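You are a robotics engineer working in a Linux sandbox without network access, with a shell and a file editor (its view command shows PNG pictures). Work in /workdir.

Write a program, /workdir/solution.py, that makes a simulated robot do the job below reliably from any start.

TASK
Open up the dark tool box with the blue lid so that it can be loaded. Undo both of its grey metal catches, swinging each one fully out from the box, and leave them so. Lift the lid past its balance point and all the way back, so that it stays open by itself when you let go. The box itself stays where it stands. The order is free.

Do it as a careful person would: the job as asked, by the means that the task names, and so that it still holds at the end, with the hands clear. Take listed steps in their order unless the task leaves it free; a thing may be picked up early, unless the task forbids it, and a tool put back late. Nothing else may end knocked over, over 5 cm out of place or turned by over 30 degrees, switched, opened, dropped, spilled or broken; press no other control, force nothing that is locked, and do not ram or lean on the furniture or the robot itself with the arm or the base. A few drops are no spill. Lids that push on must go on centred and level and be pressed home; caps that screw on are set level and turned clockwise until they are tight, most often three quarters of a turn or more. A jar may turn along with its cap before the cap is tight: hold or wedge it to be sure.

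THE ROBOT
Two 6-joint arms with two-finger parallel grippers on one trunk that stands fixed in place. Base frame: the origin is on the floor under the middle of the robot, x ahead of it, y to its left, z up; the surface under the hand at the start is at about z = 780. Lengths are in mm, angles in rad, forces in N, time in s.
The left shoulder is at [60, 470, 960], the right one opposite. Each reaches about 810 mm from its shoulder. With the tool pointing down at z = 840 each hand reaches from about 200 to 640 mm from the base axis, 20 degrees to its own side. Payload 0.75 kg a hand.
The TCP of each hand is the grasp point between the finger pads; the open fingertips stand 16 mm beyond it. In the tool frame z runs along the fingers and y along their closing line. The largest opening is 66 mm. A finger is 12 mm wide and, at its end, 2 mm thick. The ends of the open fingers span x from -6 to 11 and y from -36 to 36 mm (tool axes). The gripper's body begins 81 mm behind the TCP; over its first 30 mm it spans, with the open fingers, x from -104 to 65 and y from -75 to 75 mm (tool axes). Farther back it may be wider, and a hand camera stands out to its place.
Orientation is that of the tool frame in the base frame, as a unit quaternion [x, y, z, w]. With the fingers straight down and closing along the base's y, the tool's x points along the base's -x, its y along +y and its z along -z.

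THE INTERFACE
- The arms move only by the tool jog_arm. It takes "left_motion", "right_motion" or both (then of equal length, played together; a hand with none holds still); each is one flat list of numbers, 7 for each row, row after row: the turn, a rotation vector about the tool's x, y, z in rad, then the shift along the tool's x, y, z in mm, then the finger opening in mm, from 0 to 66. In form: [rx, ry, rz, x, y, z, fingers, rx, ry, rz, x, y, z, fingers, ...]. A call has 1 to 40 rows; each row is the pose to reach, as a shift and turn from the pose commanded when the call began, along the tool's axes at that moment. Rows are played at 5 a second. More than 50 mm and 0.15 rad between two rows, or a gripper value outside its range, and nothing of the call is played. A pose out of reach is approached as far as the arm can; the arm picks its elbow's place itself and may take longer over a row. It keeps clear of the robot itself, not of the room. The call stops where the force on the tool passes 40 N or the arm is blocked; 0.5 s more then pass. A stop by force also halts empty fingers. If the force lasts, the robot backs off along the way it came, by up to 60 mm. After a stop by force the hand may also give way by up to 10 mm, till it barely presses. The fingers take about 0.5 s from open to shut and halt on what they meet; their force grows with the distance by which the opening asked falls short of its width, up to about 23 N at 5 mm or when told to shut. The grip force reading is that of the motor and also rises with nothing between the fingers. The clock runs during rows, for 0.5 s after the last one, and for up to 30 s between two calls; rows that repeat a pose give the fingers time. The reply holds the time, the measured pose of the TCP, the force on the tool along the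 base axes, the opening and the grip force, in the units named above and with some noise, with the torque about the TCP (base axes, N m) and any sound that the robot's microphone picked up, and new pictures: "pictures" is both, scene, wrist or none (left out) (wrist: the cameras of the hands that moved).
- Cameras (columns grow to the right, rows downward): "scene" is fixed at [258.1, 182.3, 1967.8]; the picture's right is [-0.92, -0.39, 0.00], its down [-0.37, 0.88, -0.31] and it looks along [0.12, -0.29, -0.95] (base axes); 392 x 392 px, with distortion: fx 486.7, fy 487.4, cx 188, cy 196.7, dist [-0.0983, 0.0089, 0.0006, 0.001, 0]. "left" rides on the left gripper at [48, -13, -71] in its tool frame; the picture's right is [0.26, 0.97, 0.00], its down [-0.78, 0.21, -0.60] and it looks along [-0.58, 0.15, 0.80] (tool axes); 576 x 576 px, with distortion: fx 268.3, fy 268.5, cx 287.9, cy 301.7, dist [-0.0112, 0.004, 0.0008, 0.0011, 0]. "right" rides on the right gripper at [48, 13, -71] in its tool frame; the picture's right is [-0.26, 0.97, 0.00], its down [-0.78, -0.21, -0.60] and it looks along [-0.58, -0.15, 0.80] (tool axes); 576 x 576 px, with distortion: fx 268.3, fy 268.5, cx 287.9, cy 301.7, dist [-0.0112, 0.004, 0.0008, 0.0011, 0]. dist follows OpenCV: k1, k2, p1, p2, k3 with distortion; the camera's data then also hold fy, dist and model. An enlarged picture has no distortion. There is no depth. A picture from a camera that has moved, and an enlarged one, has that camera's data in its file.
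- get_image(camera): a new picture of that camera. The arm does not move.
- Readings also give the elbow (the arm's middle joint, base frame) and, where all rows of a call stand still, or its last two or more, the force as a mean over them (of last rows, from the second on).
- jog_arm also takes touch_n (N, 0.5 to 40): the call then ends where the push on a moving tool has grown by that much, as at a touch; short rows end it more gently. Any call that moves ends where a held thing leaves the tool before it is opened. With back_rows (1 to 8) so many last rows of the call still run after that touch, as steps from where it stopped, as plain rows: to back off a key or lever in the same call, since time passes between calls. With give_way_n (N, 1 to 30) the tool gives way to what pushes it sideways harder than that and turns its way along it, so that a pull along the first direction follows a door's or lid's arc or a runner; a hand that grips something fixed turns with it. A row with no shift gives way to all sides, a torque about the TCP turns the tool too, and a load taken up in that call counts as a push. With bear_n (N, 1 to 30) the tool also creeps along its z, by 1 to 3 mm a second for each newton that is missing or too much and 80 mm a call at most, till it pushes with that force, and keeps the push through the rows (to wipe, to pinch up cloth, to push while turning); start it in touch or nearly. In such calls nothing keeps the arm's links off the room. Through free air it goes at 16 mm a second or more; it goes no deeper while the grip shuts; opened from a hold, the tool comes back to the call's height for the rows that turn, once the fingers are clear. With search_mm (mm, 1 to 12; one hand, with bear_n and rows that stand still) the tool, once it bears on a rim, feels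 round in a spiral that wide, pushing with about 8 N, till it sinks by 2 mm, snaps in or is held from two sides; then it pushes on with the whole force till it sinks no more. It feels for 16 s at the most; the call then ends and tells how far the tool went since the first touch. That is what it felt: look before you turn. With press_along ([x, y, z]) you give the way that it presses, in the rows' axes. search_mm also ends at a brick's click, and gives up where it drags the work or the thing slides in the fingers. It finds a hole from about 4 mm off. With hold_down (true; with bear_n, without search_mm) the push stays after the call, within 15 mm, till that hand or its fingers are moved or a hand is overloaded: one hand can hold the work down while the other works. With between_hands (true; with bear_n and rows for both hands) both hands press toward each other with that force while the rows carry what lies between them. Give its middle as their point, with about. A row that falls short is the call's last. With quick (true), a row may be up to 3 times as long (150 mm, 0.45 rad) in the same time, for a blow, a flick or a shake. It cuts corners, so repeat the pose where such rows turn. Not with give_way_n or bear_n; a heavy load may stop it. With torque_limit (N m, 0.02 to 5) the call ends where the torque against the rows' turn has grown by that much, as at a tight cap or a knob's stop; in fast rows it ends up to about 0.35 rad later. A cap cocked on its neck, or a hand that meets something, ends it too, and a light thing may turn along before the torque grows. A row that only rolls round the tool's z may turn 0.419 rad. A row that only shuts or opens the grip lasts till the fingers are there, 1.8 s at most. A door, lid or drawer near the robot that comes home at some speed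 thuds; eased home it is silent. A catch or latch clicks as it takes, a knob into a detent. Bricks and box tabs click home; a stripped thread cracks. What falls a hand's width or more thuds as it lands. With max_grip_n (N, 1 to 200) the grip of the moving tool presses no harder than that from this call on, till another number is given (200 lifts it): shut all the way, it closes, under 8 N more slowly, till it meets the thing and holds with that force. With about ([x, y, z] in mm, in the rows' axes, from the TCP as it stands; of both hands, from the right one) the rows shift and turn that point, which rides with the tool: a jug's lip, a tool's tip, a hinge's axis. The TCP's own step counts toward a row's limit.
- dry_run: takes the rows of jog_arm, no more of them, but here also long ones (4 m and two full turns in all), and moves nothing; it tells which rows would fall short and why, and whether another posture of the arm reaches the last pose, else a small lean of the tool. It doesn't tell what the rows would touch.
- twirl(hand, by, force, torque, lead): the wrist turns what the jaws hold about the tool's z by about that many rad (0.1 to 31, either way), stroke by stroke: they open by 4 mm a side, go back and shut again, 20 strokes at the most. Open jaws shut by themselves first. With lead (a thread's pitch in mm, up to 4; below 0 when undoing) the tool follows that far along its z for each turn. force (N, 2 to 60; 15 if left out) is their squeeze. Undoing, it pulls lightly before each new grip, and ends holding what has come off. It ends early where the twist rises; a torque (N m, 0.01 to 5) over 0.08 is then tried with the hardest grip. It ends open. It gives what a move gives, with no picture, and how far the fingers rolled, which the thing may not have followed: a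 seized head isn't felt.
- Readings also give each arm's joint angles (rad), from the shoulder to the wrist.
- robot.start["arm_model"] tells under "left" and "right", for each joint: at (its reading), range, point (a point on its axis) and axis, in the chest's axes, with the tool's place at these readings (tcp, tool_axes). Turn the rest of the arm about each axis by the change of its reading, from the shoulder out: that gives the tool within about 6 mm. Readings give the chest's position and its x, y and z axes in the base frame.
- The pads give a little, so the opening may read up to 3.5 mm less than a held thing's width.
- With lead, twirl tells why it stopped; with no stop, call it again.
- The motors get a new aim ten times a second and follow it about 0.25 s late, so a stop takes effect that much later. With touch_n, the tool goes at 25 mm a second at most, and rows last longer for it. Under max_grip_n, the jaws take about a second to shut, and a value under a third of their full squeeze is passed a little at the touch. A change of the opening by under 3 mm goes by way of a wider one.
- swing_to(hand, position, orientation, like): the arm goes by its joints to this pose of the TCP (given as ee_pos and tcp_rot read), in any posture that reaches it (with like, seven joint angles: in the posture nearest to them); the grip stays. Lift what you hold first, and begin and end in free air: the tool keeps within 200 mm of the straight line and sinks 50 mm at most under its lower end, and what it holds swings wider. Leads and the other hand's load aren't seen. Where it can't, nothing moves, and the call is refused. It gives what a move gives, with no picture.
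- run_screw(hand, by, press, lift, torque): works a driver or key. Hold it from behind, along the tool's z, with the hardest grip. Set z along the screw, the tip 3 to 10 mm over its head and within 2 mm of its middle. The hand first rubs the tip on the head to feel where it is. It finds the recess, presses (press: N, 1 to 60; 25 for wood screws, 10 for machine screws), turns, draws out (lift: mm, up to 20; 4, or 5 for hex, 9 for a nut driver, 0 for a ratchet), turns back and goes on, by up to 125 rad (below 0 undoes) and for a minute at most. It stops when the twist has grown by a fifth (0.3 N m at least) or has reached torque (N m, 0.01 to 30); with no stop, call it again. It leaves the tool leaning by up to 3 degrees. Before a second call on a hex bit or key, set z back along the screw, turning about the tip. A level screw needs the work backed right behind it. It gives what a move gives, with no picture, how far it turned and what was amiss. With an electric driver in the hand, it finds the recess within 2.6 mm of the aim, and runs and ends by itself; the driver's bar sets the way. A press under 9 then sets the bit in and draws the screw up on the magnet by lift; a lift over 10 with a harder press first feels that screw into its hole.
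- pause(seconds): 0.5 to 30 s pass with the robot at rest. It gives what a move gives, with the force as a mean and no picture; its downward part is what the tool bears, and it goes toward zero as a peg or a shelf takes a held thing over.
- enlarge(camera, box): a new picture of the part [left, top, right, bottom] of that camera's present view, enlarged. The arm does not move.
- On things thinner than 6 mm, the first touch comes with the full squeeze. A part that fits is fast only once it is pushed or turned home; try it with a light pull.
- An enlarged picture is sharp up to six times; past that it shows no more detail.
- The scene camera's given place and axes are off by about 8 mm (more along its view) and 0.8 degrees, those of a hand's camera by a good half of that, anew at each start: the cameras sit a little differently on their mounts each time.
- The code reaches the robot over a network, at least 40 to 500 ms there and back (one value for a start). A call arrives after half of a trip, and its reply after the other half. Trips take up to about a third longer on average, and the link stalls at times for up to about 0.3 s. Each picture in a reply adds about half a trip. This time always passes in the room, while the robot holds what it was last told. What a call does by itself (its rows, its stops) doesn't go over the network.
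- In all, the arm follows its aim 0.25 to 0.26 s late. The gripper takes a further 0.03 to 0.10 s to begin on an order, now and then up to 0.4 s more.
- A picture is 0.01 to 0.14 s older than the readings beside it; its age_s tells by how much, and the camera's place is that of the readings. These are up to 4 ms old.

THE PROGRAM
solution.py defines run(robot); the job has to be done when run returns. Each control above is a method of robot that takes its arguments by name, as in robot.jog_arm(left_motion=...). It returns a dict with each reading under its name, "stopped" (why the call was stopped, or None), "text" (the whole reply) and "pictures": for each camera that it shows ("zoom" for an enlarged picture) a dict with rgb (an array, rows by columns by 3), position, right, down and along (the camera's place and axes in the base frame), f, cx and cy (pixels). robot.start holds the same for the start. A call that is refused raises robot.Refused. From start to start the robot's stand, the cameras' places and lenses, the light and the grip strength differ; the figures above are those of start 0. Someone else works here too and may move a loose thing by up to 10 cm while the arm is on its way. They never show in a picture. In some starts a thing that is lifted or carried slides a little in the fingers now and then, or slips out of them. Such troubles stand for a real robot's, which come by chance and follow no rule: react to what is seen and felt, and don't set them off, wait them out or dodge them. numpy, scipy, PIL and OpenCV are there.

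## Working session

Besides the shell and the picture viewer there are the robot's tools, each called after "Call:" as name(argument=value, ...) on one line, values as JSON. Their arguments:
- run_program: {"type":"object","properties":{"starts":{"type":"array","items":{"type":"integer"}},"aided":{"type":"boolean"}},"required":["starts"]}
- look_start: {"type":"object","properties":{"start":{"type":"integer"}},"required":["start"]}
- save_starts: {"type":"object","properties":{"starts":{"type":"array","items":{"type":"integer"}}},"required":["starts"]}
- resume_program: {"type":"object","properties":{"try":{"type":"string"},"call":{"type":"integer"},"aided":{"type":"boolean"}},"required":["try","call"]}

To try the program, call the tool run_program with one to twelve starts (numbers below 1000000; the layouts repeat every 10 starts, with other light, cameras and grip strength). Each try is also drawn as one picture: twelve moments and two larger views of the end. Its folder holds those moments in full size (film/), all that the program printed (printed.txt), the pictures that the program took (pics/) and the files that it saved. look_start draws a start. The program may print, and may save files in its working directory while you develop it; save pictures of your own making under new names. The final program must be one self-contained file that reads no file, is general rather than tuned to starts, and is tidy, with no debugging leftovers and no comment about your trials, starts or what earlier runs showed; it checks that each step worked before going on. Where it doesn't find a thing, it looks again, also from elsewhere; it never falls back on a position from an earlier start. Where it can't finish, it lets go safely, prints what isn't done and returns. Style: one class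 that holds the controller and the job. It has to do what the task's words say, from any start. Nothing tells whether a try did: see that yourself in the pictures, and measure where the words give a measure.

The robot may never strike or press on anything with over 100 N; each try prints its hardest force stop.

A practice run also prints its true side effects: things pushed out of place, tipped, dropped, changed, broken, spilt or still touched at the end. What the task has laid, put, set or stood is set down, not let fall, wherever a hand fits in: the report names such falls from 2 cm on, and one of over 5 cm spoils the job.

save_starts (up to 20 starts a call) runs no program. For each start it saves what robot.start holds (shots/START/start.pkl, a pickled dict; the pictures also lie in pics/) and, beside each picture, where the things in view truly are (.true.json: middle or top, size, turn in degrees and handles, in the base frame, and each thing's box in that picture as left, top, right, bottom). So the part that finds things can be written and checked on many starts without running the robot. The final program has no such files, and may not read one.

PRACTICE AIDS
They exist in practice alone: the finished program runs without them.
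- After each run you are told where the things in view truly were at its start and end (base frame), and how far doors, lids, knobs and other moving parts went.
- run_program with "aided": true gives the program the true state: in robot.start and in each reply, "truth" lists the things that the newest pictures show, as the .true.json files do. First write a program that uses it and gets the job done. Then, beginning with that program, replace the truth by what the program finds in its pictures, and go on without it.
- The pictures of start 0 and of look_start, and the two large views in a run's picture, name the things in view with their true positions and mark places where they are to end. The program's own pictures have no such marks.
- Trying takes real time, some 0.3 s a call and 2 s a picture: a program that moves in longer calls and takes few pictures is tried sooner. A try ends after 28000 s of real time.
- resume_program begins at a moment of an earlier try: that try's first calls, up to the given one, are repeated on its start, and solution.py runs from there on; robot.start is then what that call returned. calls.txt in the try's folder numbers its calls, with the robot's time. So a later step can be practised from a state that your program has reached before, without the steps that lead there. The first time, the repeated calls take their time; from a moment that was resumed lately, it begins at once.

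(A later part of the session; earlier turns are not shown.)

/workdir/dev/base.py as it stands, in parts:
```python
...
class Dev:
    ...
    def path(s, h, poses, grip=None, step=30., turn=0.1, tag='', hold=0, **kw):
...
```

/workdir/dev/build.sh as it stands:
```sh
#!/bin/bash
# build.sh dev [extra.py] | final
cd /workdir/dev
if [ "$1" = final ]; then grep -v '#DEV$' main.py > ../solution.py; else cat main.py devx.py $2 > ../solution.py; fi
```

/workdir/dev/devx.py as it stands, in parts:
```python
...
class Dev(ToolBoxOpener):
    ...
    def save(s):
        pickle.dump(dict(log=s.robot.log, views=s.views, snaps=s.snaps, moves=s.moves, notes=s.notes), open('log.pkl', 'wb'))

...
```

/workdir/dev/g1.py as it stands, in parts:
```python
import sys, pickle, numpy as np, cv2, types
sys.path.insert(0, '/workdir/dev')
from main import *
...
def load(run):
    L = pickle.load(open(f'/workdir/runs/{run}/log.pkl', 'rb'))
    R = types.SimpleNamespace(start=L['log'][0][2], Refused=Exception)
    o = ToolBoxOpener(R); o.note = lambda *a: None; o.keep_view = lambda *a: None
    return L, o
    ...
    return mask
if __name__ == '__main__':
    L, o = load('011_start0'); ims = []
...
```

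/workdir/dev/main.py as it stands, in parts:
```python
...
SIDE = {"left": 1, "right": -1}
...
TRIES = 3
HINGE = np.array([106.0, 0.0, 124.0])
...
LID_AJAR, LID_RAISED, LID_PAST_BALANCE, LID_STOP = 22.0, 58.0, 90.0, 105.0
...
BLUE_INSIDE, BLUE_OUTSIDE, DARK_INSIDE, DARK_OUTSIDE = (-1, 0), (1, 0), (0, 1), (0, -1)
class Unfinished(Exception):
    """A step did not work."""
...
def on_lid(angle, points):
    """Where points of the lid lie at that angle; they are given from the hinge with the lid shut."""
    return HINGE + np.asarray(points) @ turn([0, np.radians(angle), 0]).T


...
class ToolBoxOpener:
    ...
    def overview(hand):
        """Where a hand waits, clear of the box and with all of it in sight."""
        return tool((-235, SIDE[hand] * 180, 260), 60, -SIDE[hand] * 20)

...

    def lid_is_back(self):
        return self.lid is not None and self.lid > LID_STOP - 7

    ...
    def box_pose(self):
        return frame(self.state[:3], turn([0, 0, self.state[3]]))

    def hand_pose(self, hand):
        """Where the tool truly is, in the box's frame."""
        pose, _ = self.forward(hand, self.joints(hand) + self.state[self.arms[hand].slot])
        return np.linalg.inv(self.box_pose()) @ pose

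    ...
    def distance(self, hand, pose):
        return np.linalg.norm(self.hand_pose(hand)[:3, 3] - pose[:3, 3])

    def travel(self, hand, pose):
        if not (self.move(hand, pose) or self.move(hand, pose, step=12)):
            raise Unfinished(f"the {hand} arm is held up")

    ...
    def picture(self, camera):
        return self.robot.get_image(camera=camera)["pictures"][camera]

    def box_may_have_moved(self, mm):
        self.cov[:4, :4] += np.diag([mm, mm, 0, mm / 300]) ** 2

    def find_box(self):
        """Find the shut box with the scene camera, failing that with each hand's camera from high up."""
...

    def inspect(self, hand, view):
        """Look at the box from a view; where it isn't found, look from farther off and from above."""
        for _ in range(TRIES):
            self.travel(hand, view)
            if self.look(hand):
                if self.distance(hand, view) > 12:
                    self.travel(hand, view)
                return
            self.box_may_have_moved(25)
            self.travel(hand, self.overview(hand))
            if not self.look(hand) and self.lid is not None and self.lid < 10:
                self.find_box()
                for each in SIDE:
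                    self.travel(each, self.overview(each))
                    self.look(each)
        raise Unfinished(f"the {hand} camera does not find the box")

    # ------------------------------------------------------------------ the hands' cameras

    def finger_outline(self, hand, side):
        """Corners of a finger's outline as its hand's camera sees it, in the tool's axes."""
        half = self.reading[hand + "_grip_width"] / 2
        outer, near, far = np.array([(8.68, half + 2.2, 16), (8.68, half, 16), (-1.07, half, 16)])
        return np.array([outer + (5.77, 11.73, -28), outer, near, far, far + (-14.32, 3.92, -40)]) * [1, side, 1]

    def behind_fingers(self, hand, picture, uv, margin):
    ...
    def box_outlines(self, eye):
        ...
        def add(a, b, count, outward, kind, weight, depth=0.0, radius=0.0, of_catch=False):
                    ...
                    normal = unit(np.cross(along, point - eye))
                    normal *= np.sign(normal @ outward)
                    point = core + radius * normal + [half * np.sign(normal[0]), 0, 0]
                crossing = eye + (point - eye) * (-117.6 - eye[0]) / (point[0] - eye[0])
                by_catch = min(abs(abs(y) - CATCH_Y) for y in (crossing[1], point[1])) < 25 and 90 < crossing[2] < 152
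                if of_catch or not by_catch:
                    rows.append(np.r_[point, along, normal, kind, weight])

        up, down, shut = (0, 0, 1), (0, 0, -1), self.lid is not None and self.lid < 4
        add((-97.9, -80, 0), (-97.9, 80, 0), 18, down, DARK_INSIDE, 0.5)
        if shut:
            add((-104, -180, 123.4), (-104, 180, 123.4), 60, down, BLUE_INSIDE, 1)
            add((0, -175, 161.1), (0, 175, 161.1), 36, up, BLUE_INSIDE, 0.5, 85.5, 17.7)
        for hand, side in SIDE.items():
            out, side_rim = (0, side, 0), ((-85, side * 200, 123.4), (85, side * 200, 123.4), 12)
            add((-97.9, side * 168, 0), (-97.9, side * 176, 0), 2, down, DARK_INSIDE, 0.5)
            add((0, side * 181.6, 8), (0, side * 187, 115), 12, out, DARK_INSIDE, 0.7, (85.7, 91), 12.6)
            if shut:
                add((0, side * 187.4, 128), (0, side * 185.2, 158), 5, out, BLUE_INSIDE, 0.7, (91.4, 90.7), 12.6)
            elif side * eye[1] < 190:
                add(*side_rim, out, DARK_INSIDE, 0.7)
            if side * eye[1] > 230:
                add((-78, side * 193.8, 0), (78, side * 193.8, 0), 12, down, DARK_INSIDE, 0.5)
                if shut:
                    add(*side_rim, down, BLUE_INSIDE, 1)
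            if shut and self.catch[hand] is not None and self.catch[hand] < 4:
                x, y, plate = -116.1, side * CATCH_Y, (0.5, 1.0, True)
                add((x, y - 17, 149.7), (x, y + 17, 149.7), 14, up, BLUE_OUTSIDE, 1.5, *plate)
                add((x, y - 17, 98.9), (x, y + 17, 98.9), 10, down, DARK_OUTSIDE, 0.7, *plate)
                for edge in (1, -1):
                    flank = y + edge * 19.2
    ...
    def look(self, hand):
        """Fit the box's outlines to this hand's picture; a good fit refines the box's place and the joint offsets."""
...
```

View /workdir/runs/012_start2/film.png

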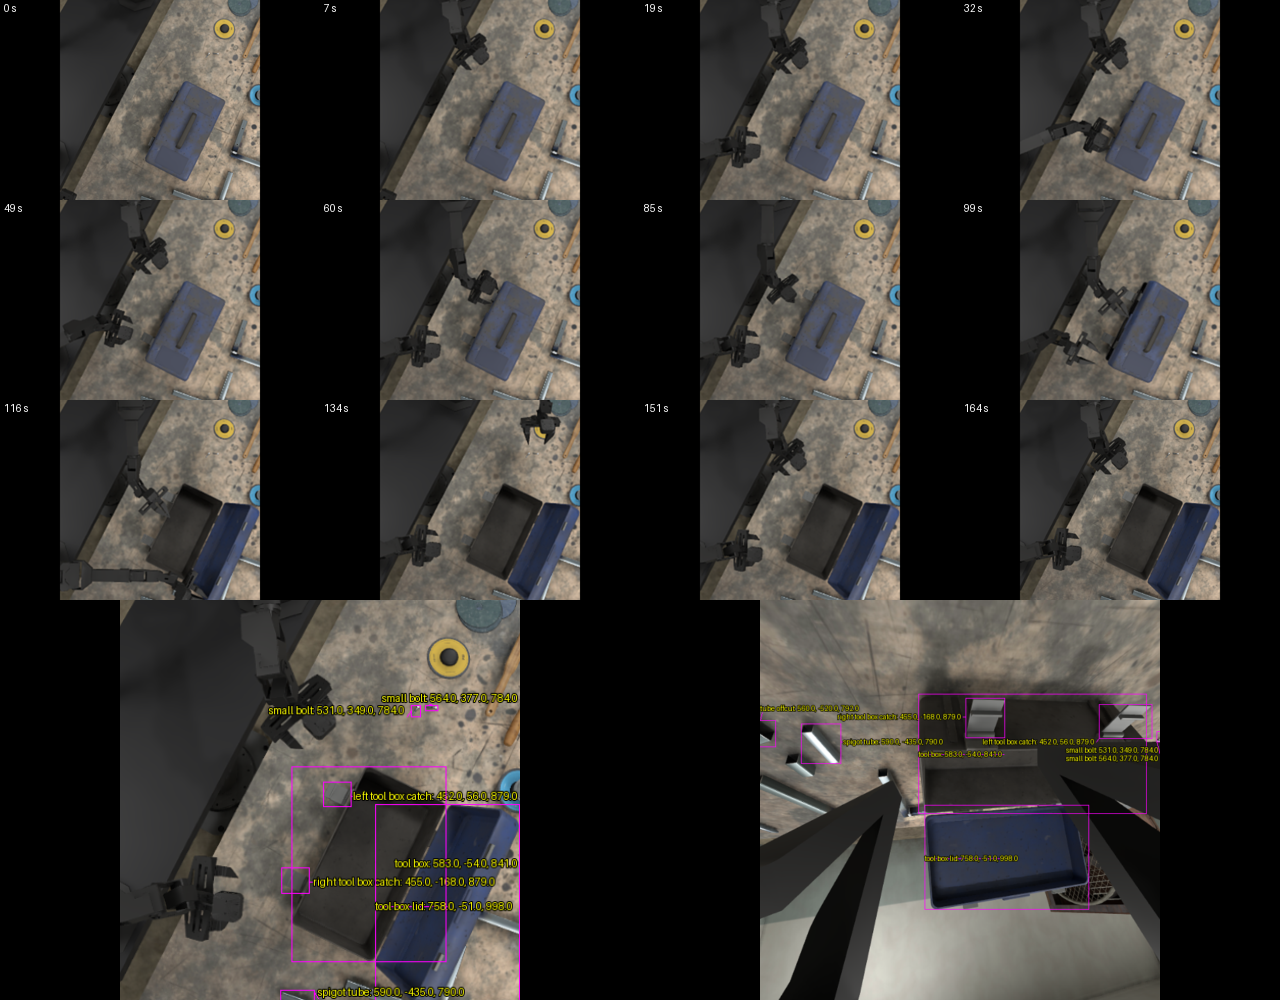

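```bash
cd /workdir && python3 dev/show.py 012_start2 2 750 70 72 84 96
```

```text
(no output)
```

View /workdir/m.png

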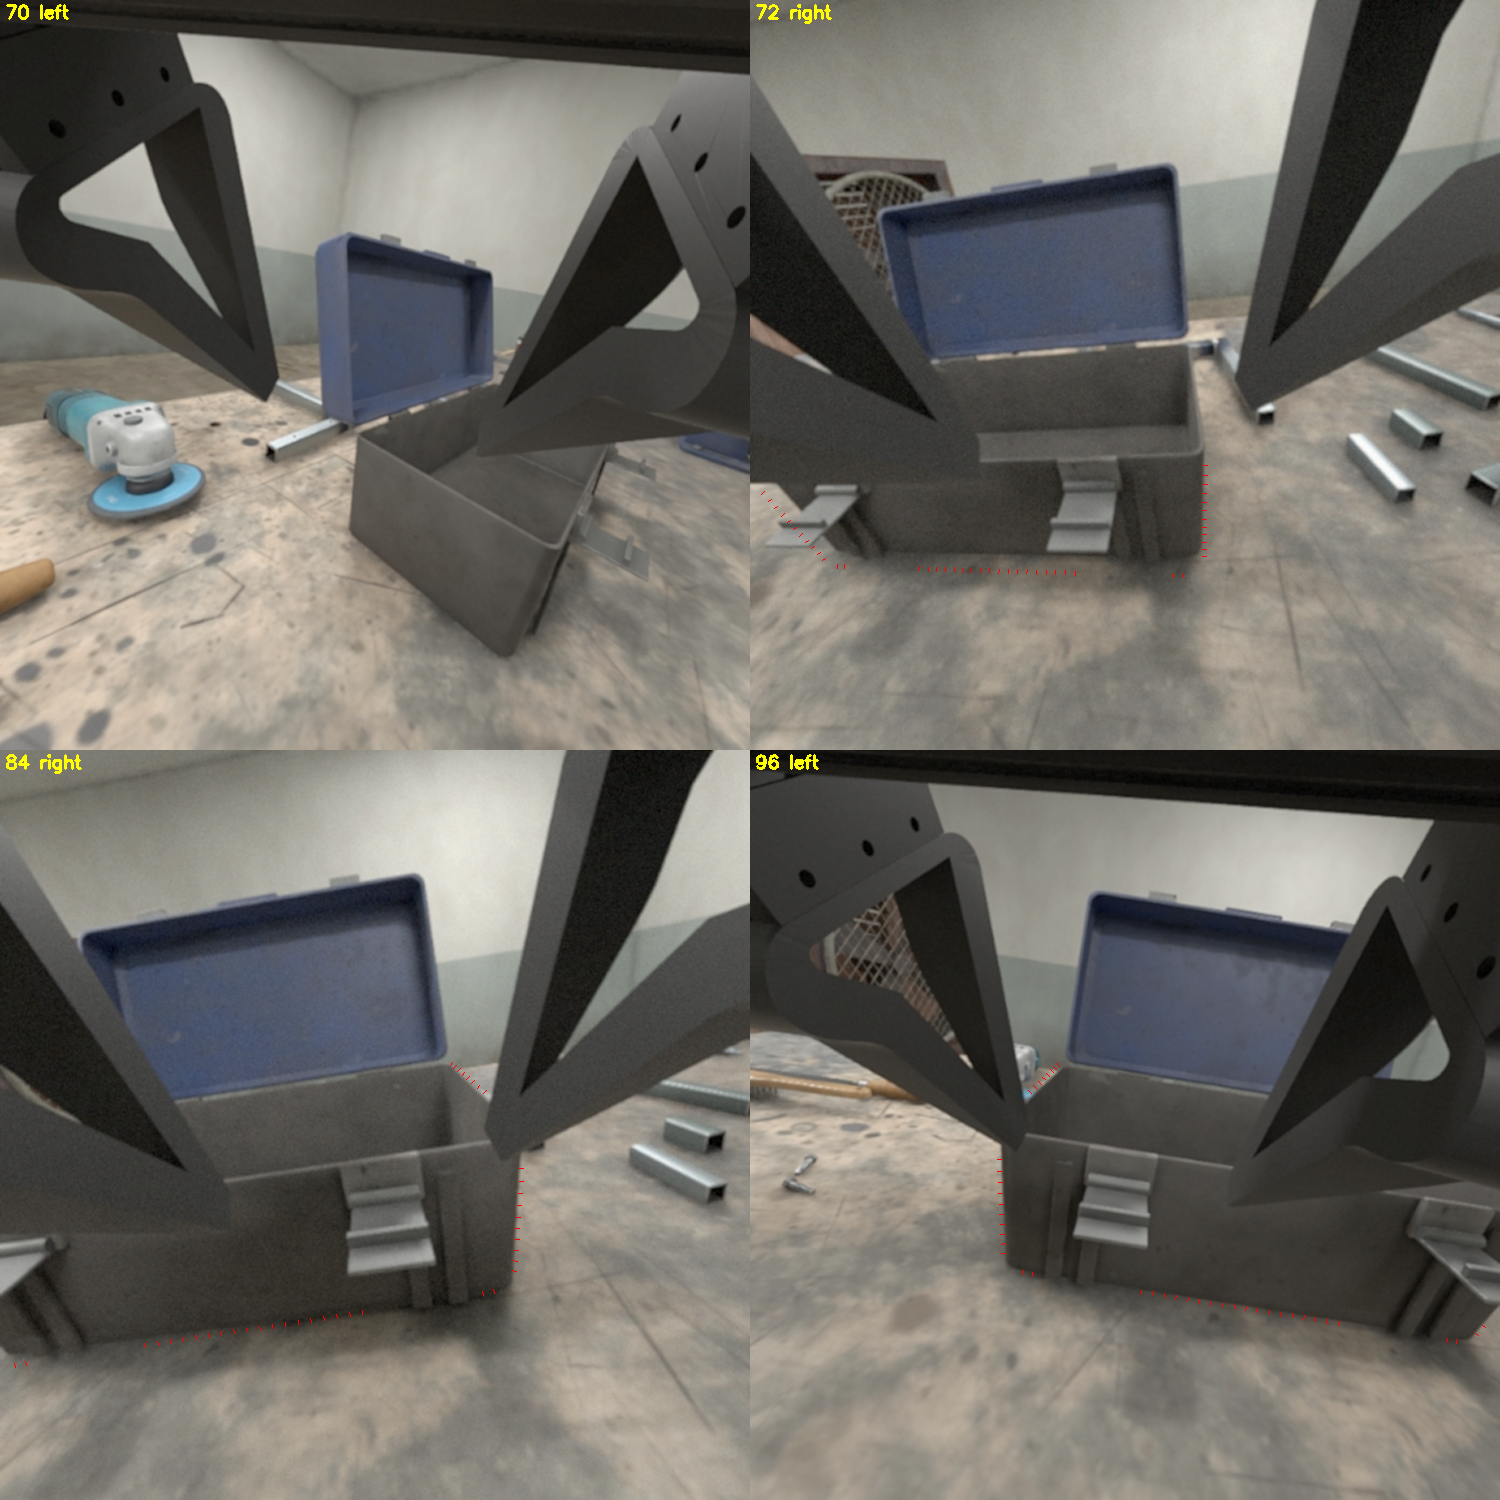

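```bash
cd /workdir/dev && python3 - <<'EOF'
s = open('main.py').read()
a = '''            if side * eye[1] > 230:
'''
assert s.count(a) == 1
s = s.replace(a, '''            if self.lid_is_back():
                for a, b, count, outward in (((-210, 40), (-210, 90), 8, up), ((-210, 135), (-210, 185), 8, up),
                                             ((-190, 200), (-20, 200), 16, out), ((-2, 5), (-2, 185), 12, down)):
                    add(*on_lid(LID_STOP, [(x, side * y, 0) for x, y in (a, b)]), count, outward, BLUE_INSIDE, 1)
''' + a)
open('main.py', 'w').write(s)
EOF
cat > rp.py <<'EOF'
import sys, pickle, numpy as np, copy
sys.path.insert(0, '/workdir/dev')
from main import *
np.set_printoptions(precision=1, suppress=True, linewidth=200)
class Halt(BaseException): pass
class Replay:
    Refused = ZeroDivisionError
    def __init__(s, log, stop): s.log, s.n, s.stop, s.start = log, 0, stop, log[0][2]
    def __getattr__(s, name):
        def call(**kw):
            if s.n + 1 >= s.stop or s.log[s.n+1][0] != name: raise Halt
            s.n += 1; return s.log[s.n][2]
        return call
def replay(run, stop):
    L = pickle.load(open(f'/workdir/runs/{run}/log.pkl', 'rb'))
    o = ToolBoxOpener(Replay(L['log'], stop)); o.note = lambda *a: None; o.keep_view = lambda *a: None
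    try: o.run()
    except Halt: pass
    return L, o
def relook(L, o, n):
    cam = L['log'][n][1]['camera']
    o.reading = [r for name, _, r in L['log'][:n] if name != 'get_image'][-1]
    o.picture = lambda c: L['log'][n][2]['pictures'][c]
    return cam, o.look(cam)
if __name__ == '__main__':
  for run in ('012_start0', '012_start1', '012_start2'):
    L = pickle.load(open(f'/workdir/runs/{run}/log.pkl', 'rb'))
    first = [n for n, a in L['notes'] if a[0] == 'lid' and a[1] == 'left'][0]
    L, o = replay(run, first + 2); print(run, o.robot.n, o.lid)
    for n in [v[0] for v in L['views'] if v[0] > first]:
        o.note = lambda *a: print(n, *a, end=' ')
        relook(L, o, n); print(o.box_pose()[:3] @ np.r_[HINGE, 1], round(-o.state[3], 3), [a[2:4] for m, a in L['notes'] if m == n and a[0] == 'TRUTH'])
EOF
python3 rp.py
```

```text
012_start0 67 107.0
68 look right [-2.9  5.1 -0.1] [-0.1 -0.1 -0.6] 122 [95 85] 1.0 [ 630.4 -104.3  903.9] -0.011 [([636.0, -102.0, 904.0], np.float64(-0.01))]
72 look right [-0.1  0.   0.3] [-0.1 -0.1 -0.2] 101 [84 78] 0.7 [ 630.4 -104.1  904. ] -0.013 [([636.0, -102.0, 904.0], np.float64(-0.01))]
76 look left [-2.2  0.8  0.3] [ 0.  -0.1  0.1] 98 [93 81] 0.8 [ 631.5 -105.9  904. ] -0.01 [([636.0, -102.0, 904.0], np.float64(-0.01))]
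012_start1 66 107.0
67 look right [-4.6  7.7  0.2] [-0.2 -0.1 -0.8] 127 [96 81] 2.3 [ 688.5 -100.6  904.3] -0.014 [([688.0, -103.0, 904.0], np.float64(-0.01))]
71 look right [-0.4  0.2  0.1] [ 0.  -0.1 -0.1] 101 [85 80] 0.4 [ 688.8 -100.5  904.4] -0.015 [([688.0, -103.0, 904.0], np.float64(-0.01))]
75 look left [-3.1  0.5 -0. ] [ 0.  -0.   0.1] 104 [94 77] 0.9 [ 690.2 -102.6  904.4] -0.011 [([688.0, -103.0, 904.0], np.float64(-0.01))]
77 look left [-0.2 -0.1 -0.1] [ 0.  -0.1  0. ] 115 [96 93] 0.2 [ 690.5 -103.1  904.4] -0.01 [([688.0, -103.0, 904.0], np.float64(-0.01))]
79 look left [-0.1  0.  -0.3] [0. 0. 0.] 106 [93 80] 0.2 [ 690.6 -103.3  904.4] -0.01 [([688.0, -103.0, 904.0], np.float64(-0.01))]
012_start2 71 107.0
72 look right [-6.7  8.5 -0.8] [-0.2  0.2 -0.8] 133 [96 86] 3.0 [690.1 -50.2 903.9] -0.015 [([689.0, -52.0, 904.0], np.float64(-0.01))]
74 look right [-0.4  0.6  0.2] [-0.  -0.1 -0.1] 132 [93 84] 0.3 [690.4 -50.1 903.9] -0.017 [([689.0, -52.0, 904.0], np.float64(-0.01))]
76 look right [-0.3 -0.  -0. ] [-0.1  0.  -0. ] 132 [96 86] 0.2 [690.6 -50.1 903.9] -0.017 [([689.0, -52.0, 904.0], np.float64(-0.01))]
78 look right [-0.1  0.1  0.1] [ 0.  -0.1  0. ] 132 [94 86] 0.2 [690.6 -50.1 903.9] -0.017 [([689.0, -52.0, 904.0], np.float64(-0.01))]
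80 look right [-0.1  0.2  0.2] [ 0.1 -0.1 -0. ] 122 [90 92] 0.8 [690.7 -49.9 903.9] -0.018 [([689.0, -52.0, 904.0], np.float64(-0.01))]
84 look right [ 0.  -0.3 -0. ] [ 0.1  0.  -0.2] 107 [84 77] 1.1 [690.6 -49.6 904. ] -0.019 [([689.0, -52.0, 904.0], np.float64(-0.01))]
86 look right [-0.1  0.2  0.3] [ 0.1 -0.2  0. ] 122 [90 92] 1.8 [690.7 -49.3 904. ] -0.02 [([689.0, -52.0, 904.0], np.float64(-0.01))]
88 look right [-0.  -0.  -0.1] [0.1 0.  0. ] 108 [86 78] 0.1 [690.7 -49.3 904.1] -0.02 [([689.0, -52.0, 904.0], np.float64(-0.01))]
90 look right [-0.1  0.  -0.2] [-0.1  0.1 -0. ] 120 [92 92] 1.1 [690.7 -49.5 904. ] -0.019 [([689.0, -52.0, 904.0], np.float64(-0.01))]
92 look right [-0.  -0.3 -0.2] [-0.   0.1 -0.2] 108 [85 75] 1.5 [690.7 -49.2 904.1] -0.02 [([689.0, -52.0, 904.0], np.float64(-0.01))]
96 look left [-1.7  1.3  0.3] [ 0.  -0.1  0.2] 98 [96 79] 0.8 [692.1 -51.1 904.1] -0.017 [([689.0, -52.0, 904.0], np.float64(-0.01))]
```

```bash
cd /workdir/dev && nproc && cat > g5.py <<'EOF'
from rp import *
from multiprocessing import Pool
def job(arg):
    run, k, mode = arg
    L = pickle.load(open(f'/workdir/runs/{run}/log.pkl', 'rb'))
    n = [v[0] for v in L['views']][k]
    L, o = replay(run, n)
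    st, cov = o.state.copy(), o.cov.copy()
    cam, ok = relook(L, o, n); ref = o.hand_pose(cam)
    rng = np.random.default_rng(k); out = []
    for t in range(10):
        o.state, o.cov = st.copy(), cov.copy()
        a = rng.uniform(0, 6.3); d = rng.uniform(5, 100) if mode == 0 else rng.uniform(5, 50)
        o.state[:2] += d * np.cos(a), d * np.sin(a); o.state[3] += rng.normal() * d / 600
        if mode: o.box_may_have_moved(25)
        cam, ok = relook(L, o, n)
        out.append((round(d), ok, round(np.linalg.norm(o.hand_pose(cam)[:3, 3] - ref[:3, 3]), 1)))
    return arg, n, cam, ref[:3, 3].round(), out
if __name__ == '__main__':
    args = [(r, k, m) for m in (0, 1) for r in ('012_start0', '012_start2') for k in range(11)]
    with Pool(4) as p:
        for arg, n, cam, pos, out in p.imap(job, args):
            print(arg, n, cam, pos, 'good', [d for d, ok, e in out if ok and e < 4], 'FALSE', [(d, float(e)) for d, ok, e in out if ok and e >= 4], 'rej', [d for d, ok, e in out if not ok])
EOF
OMP_NUM_THREADS=1 OPENBLAS_NUM_THREADS=1 timeout 550 python3 g5.py
```

```text
2
('012_start0', 0, 0) 7 left [-222.  198.  253.] good [31, 82, 74, 83, 8, 45, 69, 41, 70] FALSE [(87, 7.1)] rej []
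('012_start0', 1, 0) 10 left [-191.  238.  197.] good [] FALSE [] rej [95, 35, 44, 77, 80, 18, 30, 51, 74, 20]
('012_start0', 2, 0) 13 right [-242. -191.  255.] good [10, 69, 23, 15] FALSE [] rej [33, 62, 58, 97, 90, 93]
('012_start0', 3, 0) 16 right [-192. -239.  199.] good [] FALSE [(8, 6.1)] rej [27, 14, 20, 42, 61, 32, 33, 33, 61]
('012_start0', 4, 0) 19 right [-220. -110.  190.] good [22] FALSE [] rej [54, 63, 91, 80, 97, 63, 68, 52, 38]
('012_start0', 5, 0) 22 right [-133. -111.  161.] good [] FALSE [(11, 5.8)] rej [82, 10, 9, 67, 98, 42, 89, 88, 88]
('012_start0', 6, 0) 29 right [-220. -113.  190.] good [] FALSE [(10, 5.1)] rej [38, 99, 36, 10, 98, 46, 23, 56, 18]
('012_start0', 7, 0) 33 left [-219.  112.  190.] good [] FALSE [] rej [90, 34, 83, 34, 47, 100, 99, 63, 54, 65]
('012_start0', 8, 0) 36 left [-133.  112.  163.] good [] FALSE [] rej [99, 88, 40, 28, 23, 29, 66, 40, 22, 64]
('012_start0', 9, 0) 43 left [-221.  112.  191.] good [] FALSE [] rej [32, 73, 92, 51, 84, 35, 75, 99, 92, 93]
('012_start0', 10, 0) 47 left [-191.   51.  169.] good [] FALSE [] rej [25, 54, 85, 83, 77, 19, 91, 34, 36, 37]
('012_start2', 0, 0) 5 left [-243.  192.  254.] good [31, 82, 83, 8, 45, 69, 41, 70] FALSE [(87, 6.5)] rej [74]
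('012_start2', 1, 0) 8 left [-189.  240.  197.] good [] FALSE [(18, 15.9)] rej [95, 35, 44, 77, 80, 30, 51, 74, 20]
('012_start2', 2, 0) 11 right [-247. -180.  254.] good [10, 69, 23, 15] FALSE [(33, 20.0), (58, 15.8)] rej [62, 97, 90, 93]
('012_start2', 3, 0) 14 right [-186. -247.  202.] good [] FALSE [(8, 6.2)] rej [27, 14, 20, 42, 61, 32, 33, 33, 61]
('012_start2', 4, 0) 17 right [-220. -113.  191.] good [22] FALSE [] rej [54, 63, 91, 80, 97, 63, 68, 52, 38]
('012_start2', 5, 0) 20 right [-136. -112.  162.] good [10] FALSE [] rej [82, 9, 67, 98, 42, 11, 89, 88, 88]
('012_start2', 6, 0) 28 right [-222. -113.  189.] good [] FALSE [] rej [38, 99, 36, 10, 98, 10, 46, 23, 56, 18]
('012_start2', 7, 0) 32 left [-220.  109.  191.] good [] FALSE [] rej [90, 34, 83, 34, 47, 100, 99, 63, 54, 65]
('012_start2', 8, 0) 35 left [-135.  113.  162.] good [] FALSE [] rej [99, 88, 40, 28, 23, 29, 66, 40, 22, 64]
('012_start2', 9, 0) 45 left [-219.  113.  189.] good [] FALSE [] rej [32, 73, 92, 51, 84, 35, 75, 99, 92, 93]
('012_start2', 10, 0) 49 left [-187.   50.  171.] good [] FALSE [] rej [25, 54, 85, 83, 77, 19, 91, 34, 36, 37]
('012_start0', 0, 1) 7 left [-222.  198.  253.] good [17, 42, 38, 42, 7, 44, 24, 35, 22, 36] FALSE [] rej []
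('012_start0', 1, 1) 10 left [-191.  238.  197.] good [48, 19, 23, 39, 40, 11, 17, 27, 38, 12] FALSE [] rej []
('012_start0', 2, 1) 13 right [-242. -191.  255.] good [18, 32, 7, 30, 35, 49, 13, 45, 47, 10] FALSE [] rej []
('012_start0', 3, 1) 16 right [-192. -239.  199.] good [16, 9, 12, 23, 31, 18, 18, 18, 6] FALSE [(31, 4.2)] rej []
('012_start0', 4, 1) 19 right [-220. -110.  190.] good [28, 32, 13, 49, 32, 35, 27, 21] FALSE [(46, 4.7), (41, 5.1)] rej []
('012_start0', 5, 1) 22 right [-133. -111.  161.] good [41, 7, 7, 34, 49, 23, 8, 45, 44] FALSE [(44, 4.6)] rej []
('012_start0', 6, 1) 29 right [-220. -113.  190.] good [20, 49, 20, 7, 49, 7, 24, 13, 29, 11] FALSE [] rej []
('012_start0', 7, 1) 33 left [-219.  112.  190.] good [45, 19, 42, 19, 25, 50, 33, 33] FALSE [(50, 4.4), (28, 4.8)] rej []
('012_start0', 8, 1) 36 left [-133.  112.  163.] good [44, 22, 16, 14, 17, 34, 22, 13, 33] FALSE [(49, 6.3)] rej []
('012_start0', 9, 1) 43 left [-221.  112.  191.] good [18, 37, 46, 27, 42, 19, 38, 46, 47] FALSE [(49, 14.4)] rej []
('012_start0', 10, 1) 47 left [-191.   51.  169.] good [14, 28, 43, 39, 12, 19, 20, 20] FALSE [(42, 4.2), (46, 4.7)] rej []
('012_start2', 0, 1) 5 left [-243.  192.  254.] good [17, 42, 42, 7, 44, 24, 35, 22, 36] FALSE [] rej [38]
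('012_start2', 1, 1) 8 left [-189.  240.  197.] good [48, 19, 23, 39, 40, 11, 17, 27, 38, 12] FALSE [] rej []
('012_start2', 2, 1) 11 right [-247. -180.  254.] good [18, 32, 7, 30, 35, 49, 13, 10] FALSE [(45, 4.6), (47, 5.2)] rej []
('012_start2', 3, 1) 14 right [-186. -247.  202.] good [16, 9, 12, 23, 31, 18, 18, 18, 6] FALSE [(31, 4.5)] rej []
('012_start2', 4, 1) 17 right [-220. -113.  191.] good [28, 32, 13, 49, 32, 35, 27, 21] FALSE [(46, 5.0), (41, 4.5)] rej []
('012_start2', 5, 1) 20 right [-136. -112.  162.] good [41, 7, 7, 34, 49, 23, 8, 45, 44] FALSE [(44, 5.2)] rej []
('012_start2', 6, 1) 28 right [-222. -113.  189.] good [20, 49, 20, 7, 49, 7, 24, 13, 29, 11] FALSE [] rej []
('012_start2', 7, 1) 32 left [-220.  109.  191.] good [45, 19, 42, 19, 25, 50, 33, 33] FALSE [(50, 4.9), (28, 4.4)] rej []
('012_start2', 8, 1) 35 left [-135.  113.  162.] good [44, 22, 16, 14, 17, 34, 22, 13, 33] FALSE [(49, 6.2)] rej []
('012_start2', 9, 1) 45 left [-219.  113.  189.] good [18, 37, 46, 27, 42, 19, 46, 47] FALSE [(49, 13.7)] rej [38]
('012_start2', 10, 1) 49 left [-187.   50.  171.] good [14, 28, 43, 39, 12, 19, 20, 20] FALSE [(42, 4.2), (46, 4.8)] rej []
```

```bash
cd /workdir/dev && python3 - <<'EOF'
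s = open('main.py').read()
i, j = s.index("    def inspect(self, hand, view):"), s.index("    # ------------------------------------------------------------------ the hands' cameras")
s = s[:i] + '''    def inspect(self, hand, view):
        """Look at the box from a view until it is seen where it is expected."""
        for _ in range(2 * TRIES):
            self.travel(hand, view)
            expected = self.hand_pose(hand)
            if not self.look(hand):
                self.search_again(hand)
            elif self.distance(hand, expected) > 6:
                self.box_may_have_moved(4)
            else:
                return
        raise Unfinished(f"the {hand} camera does not find the box")

    def search_again(self, hand):
        """Look for the box from farther off, failing that from above."""
        self.box_may_have_moved(25)
        self.travel(hand, self.overview(hand))
        if not self.look(hand) and self.lid_is_shut():
            self.find_box()
            for each in SIDE:
                self.travel(each, self.overview(each))
                self.look(each)

''' + s[j:]
a = '''    def lid_is_back(self):
'''
s = s.replace(a, '''    def lid_is_shut(self):
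        return self.lid is not None and self.lid < 5

''' + a)
a = "up, down, shut = (0, 0, 1), (0, 0, -1), self.lid is not None and self.lid < 4"
assert a in s
s = s.replace(a, "up, down, shut = (0, 0, 1), (0, 0, -1), self.lid_is_shut()")
open('main.py', 'w').write(s)

import pickle
keys = {}
for k in range(20):
    st = pickle.load(open(f'/workdir/shots/{k}/start.pkl', 'rb'))
    keys[round(float(st['pictures']['scene']['f']), 1)] = k
assert len(keys) >= 19, keys
open('inj.py', 'w').write(f'KEYS = {keys}\n' + '''
class Inj(Dev):
    def __init__(s, robot):
        super().__init__(robot); s.k = KEYS.get(round(float(robot.start['pictures']['scene']['f']), 1)); s.round = 0; s.swings = 0; s.fails = 0
        print('scenario', s.k)
    def open_lid(s):
        s.round += 1; super().open_lid()
    def under_lip(s, angle, gap=0.0):
        p = ToolBoxOpener.under_lip(angle, gap)
        if s.k == 3 and s.round == 1: p[0, 3] -= 12
        if s.k == 8 and s.round == 1 and angle > 12: p[0, 3] -= (angle - 12) * 2
        return p
    def under_rim(s, angle, gap=0.0):
        p = ToolBoxOpener.under_rim(angle, gap)
        if s.k == 10 and s.round == 1: p[1, 3] -= 50
        return p
    def grip(s, hand, opening, **kw):
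        w = super().grip(hand, opening, **kw)
        return 0 if s.k == 4 and s.round == 1 and kw.get('max_grip_n') == 10 else w
    def move(s, hand, *poses, **kw):
        if s.k == 5 and s.round == 1 and hand == 'right' and s.arms[hand].grip == 0 and not s.fails:
            s.fails = 1; super().move(hand, *poses[:len(poses) // 3], **kw); return False
        if s.k == 6 and s.round == 0 and s.arms[hand].grip == 0:
            s.swings += 1
            share = {1: 0.45, 2: 0.6, 4: 0.8, 5: 0.5}.get(s.swings, 1)
            poses = poses[:max(1, int(len(poses) * share))]
        return super().move(hand, *poses, **kw)
    def undo_catch(s, hand):
        if s.k == 7 and hand == 'left' and s.round == 0: s.state[:4] += [-70, 60, 0, 0.1]
        super().undo_catch(hand)
    def match_lid(s, picture):
        if s.k == 9 and picture['rgb'].shape[0] < 500: return False
        return super().match_lid(picture)
def run(robot):
    d = Inj(robot); d.verbose = False
    try: d.run()
    finally: d.save()
''')
print(keys)
EOF
./build.sh dev inj.py && cd .. && python3 -c "import solution" && echo ok
```

```text
Traceback (most recent call last):
  File "<stdin>", line 43, in <module>
AssertionError: {486.7: 19, 440.4: 1, 430.8: 3, 333.2: 4, 467.3: 5, 462.8: 6, 283.4: 7, 395.0: 8, 467.6: 10, 413.8: 11, 282.1: 12, 288.3: 14, 457.7: 15, 335.6: 17, 282.9: 18}
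cat: inj.py: No such file or directory
```

Call:
run_program(starts=[3,4,5,6,7,8,9,10], aided=true)

```text
start 3: the program ran to its end; ended at 159 s after 87 calls; force stops 0; side effects: none; picture: runs/013_start3/film.png
truly, at the start (base frame, mm): left tool box catch middle [416.0, 12.0, 901.0], turned to 0.0 degrees (shut 0.0, open 90.0); right tool box catch middle [416.0, -212.0, 901.0], turned to 0.0 degrees (shut 0.0, open 90.0); tool box lid middle [528.0, -100.0, 947.0], turned to -0.0 degrees (shut 0.0, open 105.0); socket switch middle [274.0, 695.0, 834.0], turned to 10.0 degrees (shut -10.0, open 10.0); fine grinding disc middle [498.0, 470.0, 789.0], turned 120.0 degrees; tube offcut middle [510.0, -570.0, 792.0], turned 110.0 degrees; grinder plug middle [275.0, 780.0, 842.0], turned 90.0 degrees; spigot tube middle [540.0, -485.0, 790.0], turned -173.0 degrees; small bolt middle [481.0, 299.0, 784.0], turned 170.0 degrees
truly, at the end (base frame, mm): left tool box catch middle [401.0, 8.0, 879.0], turned to 89.7 degrees (shut 0.0, open 90.0); right tool box catch middle [402.0, -216.0, 879.0], turned to 90.0 degrees (shut 0.0, open 90.0); tool box lid middle [705.0, -103.0, 998.0], turned to 105.0 degrees (shut 0.0, open 105.0); tool box middle [531.0, -104.0, 841.0], turned -90.0 degrees; small bolt middle [481.0, 299.0, 784.0], turned 170.0 degrees; spigot tube middle [540.0, -485.0, 790.0], turned -173.0 degrees; small bolt middle [514.0, 327.0, 784.0], turned 110.0 degrees; tube offcut middle [510.0, -570.0, 792.0], turned 110.0 degrees
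truly, parts that move: left tool box catch turns from 0 (shut) to 90 (open) degrees: 0 at the start, 0 to 89.7 on the way, 89.7 at the end; right tool box catch turns from 0 (shut) to 90 (open) degrees: 0 at the start, 0 to 90 on the way, 90 at the end; tool box lid turns from 0 (shut) to 105 (open) degrees: -0 at the start, -0 to 105 on the way, 105 at the end; socket switch turns from -10 (shut) to 10 (open) degrees: 10 at the start, 10 to 10 on the way, 10 at the end; spindle lock button slides from 0 (shut) to 4 (open) mm: -0 at the start, -0 to -0 on the way, -0 at the end
Both catches are out and the lid stands open.

start 4: the program ran to its end; ended at 153 s after 85 calls; force stops 0; side effects: none; picture: runs/013_start4/film.png
truly, at the start (base frame, mm): left tool box catch middle [466.0, 12.0, 901.0], turned to 0.0 degrees (shut 0.0, open 90.0); right tool box catch middle [466.0, -212.0, 901.0], turned to 0.0 degrees (shut 0.0, open 90.0); tool box lid middle [578.0, -100.0, 947.0], turned to -0.0 degrees (shut 0.0, open 105.0); socket switch middle [324.0, 695.0, 834.0], turned to 10.0 degrees (shut -10.0, open 10.0); grinder plug middle [325.0, 780.0, 842.0], turned 90.0 degrees; fine grinding disc middle [548.0, 470.0, 789.0], turned 120.0 degrees
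truly, at the end (base frame, mm): left tool box catch middle [452.0, 8.0, 879.0], turned to 90.0 degrees (shut 0.0, open 90.0); right tool box catch middle [453.0, -216.0, 879.0], turned to 90.0 degrees (shut 0.0, open 90.0); tool box lid middle [757.0, -102.0, 998.0], turned to 105.0 degrees (shut 0.0, open 105.0); tool box middle [582.0, -103.0, 841.0], turned -90.0 degrees; small bolt middle [531.0, 299.0, 784.0], turned 170.0 degrees; spigot tube middle [590.0, -485.0, 790.0], turned -173.0 degrees; small bolt middle [564.0, 327.0, 784.0], turned 110.0 degrees; tube offcut middle [560.0, -570.0, 792.0], turned 110.0 degrees
truly, parts that move: left tool box catch turns from 0 (shut) to 90 (open) degrees: 0 at the start, 0 to 90 on the way, 90 at the end; right tool box catch turns from 0 (shut) to 90 (open) degrees: 0 at the start, 0 to 90 on the way, 90 at the end; tool box lid turns from 0 (shut) to 105 (open) degrees: -0 at the start, -0 to 105 on the way, 105 at the end; socket switch turns from -10 (shut) to 10 (open) degrees: 10 at the start, 10 to 10 on the way, 10 at the end; spindle lock button slides from 0 (shut) to 4 (open) mm: -0 at the start, -0 to -0 on the way, -0 at the end
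Both catches are out and the lid stands open.

start 5: the program ran to its end; ended at 148 s after 83 calls; force stops 0; side effects: none; picture: runs/013_start5/film.png
truly, at the start (base frame, mm): left tool box catch middle [466.0, 62.0, 901.0], turned to 0.0 degrees (shut 0.0, open 90.0); right tool box catch middle [466.0, -162.0, 901.0], turned to 0.0 degrees (shut 0.0, open 90.0); tool box lid middle [578.0, -50.0, 947.0], turned to -0.0 degrees (shut 0.0, open 105.0); socket switch middle [324.0, 745.0, 834.0], turned to 10.0 degrees (shut -10.0, open 10.0); vice jaw middle [248.0, -760.0, 850.0], slid to -0.0 (shut 0.0, open 80.0); fine grinding disc middle [548.0, 520.0, 789.0], turned 120.0 degrees
truly, at the end (base frame, mm): left tool box catch middle [451.0, 56.0, 879.0], turned to 90.0 degrees (shut 0.0, open 90.0); right tool box catch middle [454.0, -168.0, 879.0], turned to 90.0 degrees (shut 0.0, open 90.0); tool box lid middle [757.0, -51.0, 998.0], turned to 105.0 degrees (shut 0.0, open 105.0); tool box middle [582.0, -54.0, 841.0], turned -89.0 degrees; small bolt middle [531.0, 349.0, 784.0], turned 170.0 degrees; spigot tube middle [590.0, -435.0, 790.0], turned -173.0 degrees; small bolt middle [564.0, 377.0, 784.0], turned 110.0 degrees; tube offcut middle [560.0, -520.0, 792.0], turned 110.0 degrees
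truly, parts that move: left tool box catch turns from 0 (shut) to 90 (open) degrees: 0 at the start, 0 to 90 on the way, 90 at the end; right tool box catch turns from 0 (shut) to 90 (open) degrees: 0 at the start, 0 to 90 on the way, 90 at the end; tool box lid turns from 0 (shut) to 105 (open) degrees: -0 at the start, -0 to 105 on the way, 105 at the end; socket switch turns from -10 (shut) to 10 (open) degrees: 10 at the start, 10 to 10 on the way, 10 at the end; vice jaw slides from 0 (shut) to 80 (open) mm: -0 at the start, -0 to -0 on the way, -0 at the end; spindle lock button slides from 0 (shut) to 4 (open) mm: -0 at the start, -0 to -0 on the way, -0 at the end
Both catches are out and the lid stands open.

start 6: the program ran to its end; ended at 166 s after 92 calls; force stops 0; side effects: none; picture: runs/013_start6/film.png
truly, at the start (base frame, mm): left tool box catch middle [416.0, 12.0, 901.0], turned to 0.0 degrees (shut 0.0, open 90.0); right tool box catch middle [416.0, -212.0, 901.0], turned to 0.0 degrees (shut 0.0, open 90.0); tool box lid middle [528.0, -100.0, 947.0], turned to -0.0 degrees (shut 0.0, open 105.0); socket switch middle [274.0, 695.0, 834.0], turned to 10.0 degrees (shut -10.0, open 10.0); fine grinding disc middle [498.0, 470.0, 789.0], turned 120.0 degrees; grinder plug middle [275.0, 780.0, 842.0], turned 90.0 degrees; small bolt middle [481.0, 299.0, 784.0], turned 170.0 degrees
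truly, at the end (base frame, mm): left tool box catch middle [401.0, 9.0, 879.0], turned to 90.0 degrees (shut 0.0, open 90.0); right tool box catch middle [404.0, -215.0, 879.0], turned to 90.0 degrees (shut 0.0, open 90.0); tool box lid middle [707.0, -99.0, 998.0], turned to 105.0 degrees (shut 0.0, open 105.0); tool box middle [532.0, -101.0, 841.0], turned -89.0 degrees; small bolt middle [481.0, 299.0, 784.0], turned 170.0 degrees; spigot tube middle [540.0, -485.0, 790.0], turned -173.0 degrees; small bolt middle [514.0, 327.0, 784.0], turned 110.0 degrees; tube offcut middle [510.0, -570.0, 792.0], turned 110.0 degrees
truly, parts that move: left tool box catch turns from 0 (shut) to 90 (open) degrees: 0 at the start, 0 to 90 on the way, 90 at the end; right tool box catch turns from 0 (shut) to 90 (open) degrees: 0 at the start, 0 to 90 on the way, 90 at the end; tool box lid turns from 0 (shut) to 105 (open) degrees: -0 at the start, -0 to 105 on the way, 105 at the end; socket switch turns from -10 (shut) to 10 (open) degrees: 10 at the start, 10 to 10 on the way, 10 at the end; spindle lock button slides from 0 (shut) to 4 (open) mm: -0 at the start, -0 to -0 on the way, -0 at the end
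Both catches are out and the lid stands open.

start 7: the program ran to its end; ended at 149 s after 81 calls; force stops 0; side effects: none; picture: runs/013_start7/film.png
truly, at the start (base frame, mm): left tool box catch middle [466.0, 12.0, 901.0], turned to 0.0 degrees (shut 0.0, open 90.0); right tool box catch middle [466.0, -212.0, 901.0], turned to 0.0 degrees (shut 0.0, open 90.0); tool box lid middle [578.0, -100.0, 947.0], turned to -0.0 degrees (shut 0.0, open 105.0); socket switch middle [324.0, 695.0, 834.0], turned to 10.0 degrees (shut -10.0, open 10.0); grinder plug middle [325.0, 780.0, 842.0], turned 90.0 degrees; fine grinding disc middle [548.0, 470.0, 789.0], turned 120.0 degrees
truly, at the end (base frame, mm): left tool box catch middle [451.0, 10.0, 879.0], turned to 90.0 degrees (shut 0.0, open 90.0); right tool box catch middle [453.0, -214.0, 879.0], turned to 90.0 degrees (shut 0.0, open 90.0); tool box lid middle [756.0, -99.0, 998.0], turned to 105.0 degrees (shut 0.0, open 105.0); tool box middle [581.0, -101.0, 841.0], turned -90.0 degrees; small bolt middle [531.0, 299.0, 784.0], turned 170.0 degrees; spigot tube middle [590.0, -485.0, 790.0], turned -173.0 degrees; small bolt middle [564.0, 327.0, 784.0], turned 110.0 degrees; tube offcut middle [560.0, -570.0, 792.0], turned 110.0 degrees
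truly, parts that move: left tool box catch turns from 0 (shut) to 90 (open) degrees: 0 at the start, 0 to 90 on the way, 90 at the end; right tool box catch turns from 0 (shut) to 90 (open) degrees: 0 at the start, 0 to 90 on the way, 90 at the end; tool box lid turns from 0 (shut) to 105 (open) degrees: -0 at the start, -0 to 105 on the way, 105 at the end; socket switch turns from -10 (shut) to 10 (open) degrees: 10 at the start, 10 to 10 on the way, 10 at the end; spindle lock button slides from 0 (shut) to 4 (open) mm: -0 at the start, -0 to -0 on the way, -0 at the end
Both catches are out and the lid stands open.

start 8: the program ran to its end; ended at 165 s after 78 calls; force stops 0; side effects: none; picture: runs/013_start8/film.png
truly, at the start (base frame, mm): left tool box catch middle [466.0, 62.0, 901.0], turned to 0.0 degrees (shut 0.0, open 90.0); right tool box catch middle [466.0, -162.0, 901.0], turned to 0.0 degrees (shut 0.0, open 90.0); tool box lid middle [578.0, -50.0, 947.0], turned to -0.0 degrees (shut 0.0, open 105.0); socket switch middle [324.0, 745.0, 834.0], turned to 10.0 degrees (shut -10.0, open 10.0); vice jaw middle [248.0, -760.0, 850.0], slid to -0.0 (shut 0.0, open 80.0)
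truly, at the end (base frame, mm): left tool box catch middle [450.0, 59.0, 879.0], turned to 90.0 degrees (shut 0.0, open 90.0); right tool box catch middle [451.0, -165.0, 879.0], turned to 90.0 degrees (shut 0.0, open 90.0); tool box lid middle [755.0, -52.0, 998.0], turned to 105.0 degrees (shut 0.0, open 105.0); tool box middle [580.0, -53.0, 841.0], turned -90.0 degrees; small bolt middle [531.0, 349.0, 784.0], turned 170.0 degrees; spigot tube middle [590.0, -435.0, 790.0], turned -173.0 degrees; small bolt middle [564.0, 377.0, 784.0], turned 110.0 degrees; tube offcut middle [560.0, -520.0, 792.0], turned 110.0 degrees
truly, parts that move: left tool box catch turns from 0 (shut) to 90 (open) degrees: 0 at the start, 0 to 90 on the way, 90 at the end; right tool box catch turns from 0 (shut) to 90 (open) degrees: 0 at the start, 0 to 90 on the way, 90 at the end; tool box lid turns from 0 (shut) to 105 (open) degrees: -0 at the start, -0 to 105 on the way, 105 at the end; socket switch turns from -10 (shut) to 10 (open) degrees: 10 at the start, 10 to 10 on the way, 10 at the end; vice jaw slides from 0 (shut) to 80 (open) mm: -0 at the start, -0 to -0 on the way, -0 at the end; spindle lock button slides from 0 (shut) to 4 (open) mm: -0 at the start, -0 to -0 on the way, -0 at the end
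Both catches are out and the lid stands open.

start 9: the program ran to its end; ended at 151 s after 84 calls; force stops 0; side effects: none; picture: runs/013_start9/film.png
truly, at the start (base frame, mm): left tool box catch middle [466.0, 12.0, 901.0], turned to 0.0 degrees (shut 0.0, open 90.0); right tool box catch middle [466.0, -212.0, 901.0], turned to 0.0 degrees (shut 0.0, open 90.0); tool box lid middle [578.0, -100.0, 947.0], turned to -0.0 degrees (shut 0.0, open 105.0); socket switch middle [324.0, 695.0, 834.0], turned to 10.0 degrees (shut -10.0, open 10.0); grinder plug middle [325.0, 780.0, 842.0], turned 90.0 degrees; fine grinding disc middle [548.0, 470.0, 789.0], turned 120.0 degrees
truly, at the end (base frame, mm): left tool box catch middle [451.0, 7.0, 879.0], turned to 90.0 degrees (shut 0.0, open 90.0); right tool box catch middle [454.0, -217.0, 879.0], turned to 90.0 degrees (shut 0.0, open 90.0); tool box lid middle [756.0, -101.0, 998.0], turned to 105.0 degrees (shut 0.0, open 105.0); tool box middle [582.0, -103.0, 841.0], turned -89.0 degrees; small bolt middle [531.0, 299.0, 784.0], turned 170.0 degrees; spigot tube middle [590.0, -485.0, 790.0], turned -173.0 degrees; small bolt middle [564.0, 327.0, 784.0], turned 110.0 degrees; tube offcut middle [560.0, -570.0, 792.0], turned 110.0 degrees
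truly, parts that move: left tool box catch turns from 0 (shut) to 90 (open) degrees: 0 at the start, 0 to 90 on the way, 90 at the end; right tool box catch turns from 0 (shut) to 90 (open) degrees: 0 at the start, 0 to 90 on the way, 90 at the end; tool box lid turns from 0 (shut) to 105 (open) degrees: -0 at the start, -0 to 105 on the way, 105 at the end; socket switch turns from -10 (shut) to 10 (open) degrees: 10 at the start, 10 to 10 on the way, 10 at the end; spindle lock button slides from 0 (shut) to 4 (open) mm: -0 at the start, -0 to -0 on the way, -0 at the end
Both catches are out and the lid stands open.

start 10: the program ran to its end; ended at 149 s after 82 calls; force stops 0; side effects: none; picture: runs/013_start10/film.png
truly, at the start (base frame, mm): left tool box catch middle [416.0, 12.0, 901.0], turned to 0.0 degrees (shut 0.0, open 90.0); right tool box catch middle [416.0, -212.0, 901.0], turned to 0.0 degrees (shut 0.0, open 90.0); tool box lid middle [528.0, -100.0, 947.0], turned to -0.0 degrees (shut 0.0, open 105.0); socket switch middle [274.0, 695.0, 834.0], turned to 10.0 degrees (shut -10.0, open 10.0); fine grinding disc middle [498.0, 470.0, 789.0], turned 120.0 degrees; grinder plug middle [275.0, 780.0, 842.0], turned 90.0 degrees
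truly, at the end (base frame, mm): left tool box catch middle [402.0, 8.0, 879.0], turned to 90.0 degrees (shut 0.0, open 90.0); right tool box catch middle [405.0, -216.0, 879.0], turned to 90.0 degrees (shut 0.0, open 90.0); tool box lid middle [707.0, -100.0, 998.0], turned to 105.0 degrees (shut 0.0, open 105.0); tool box middle [533.0, -102.0, 841.0], turned -89.0 degrees; small bolt middle [480.0, 299.0, 784.0], turned 170.0 degrees; spigot tube middle [540.0, -485.0, 790.0], turned -173.0 degrees; small bolt middle [513.0, 327.0, 784.0], turned 110.0 degrees; tube offcut middle [510.0, -570.0, 792.0], turned 110.0 degrees
truly, parts that move: left tool box catch turns from 0 (shut) to 90 (open) degrees: 0 at the start, 0 to 90 on the way, 90 at the end; right tool box catch turns from 0 (shut) to 90 (open) degrees: 0 at the start, 0 to 90 on the way, 90 at the end; tool box lid turns from 0 (shut) to 105 (open) degrees: -0 at the start, -0 to 105 on the way, 105 at the end; socket switch turns from -10 (shut) to 10 (open) degrees: 10 at the start, 10 to 10 on the way, 10 at the end; spindle lock button slides from 0 (shut) to 4 (open) mm: -0 at the start, -0 to -0 on the way, -0 at the end
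Both catches are out and the lid stands open.
```

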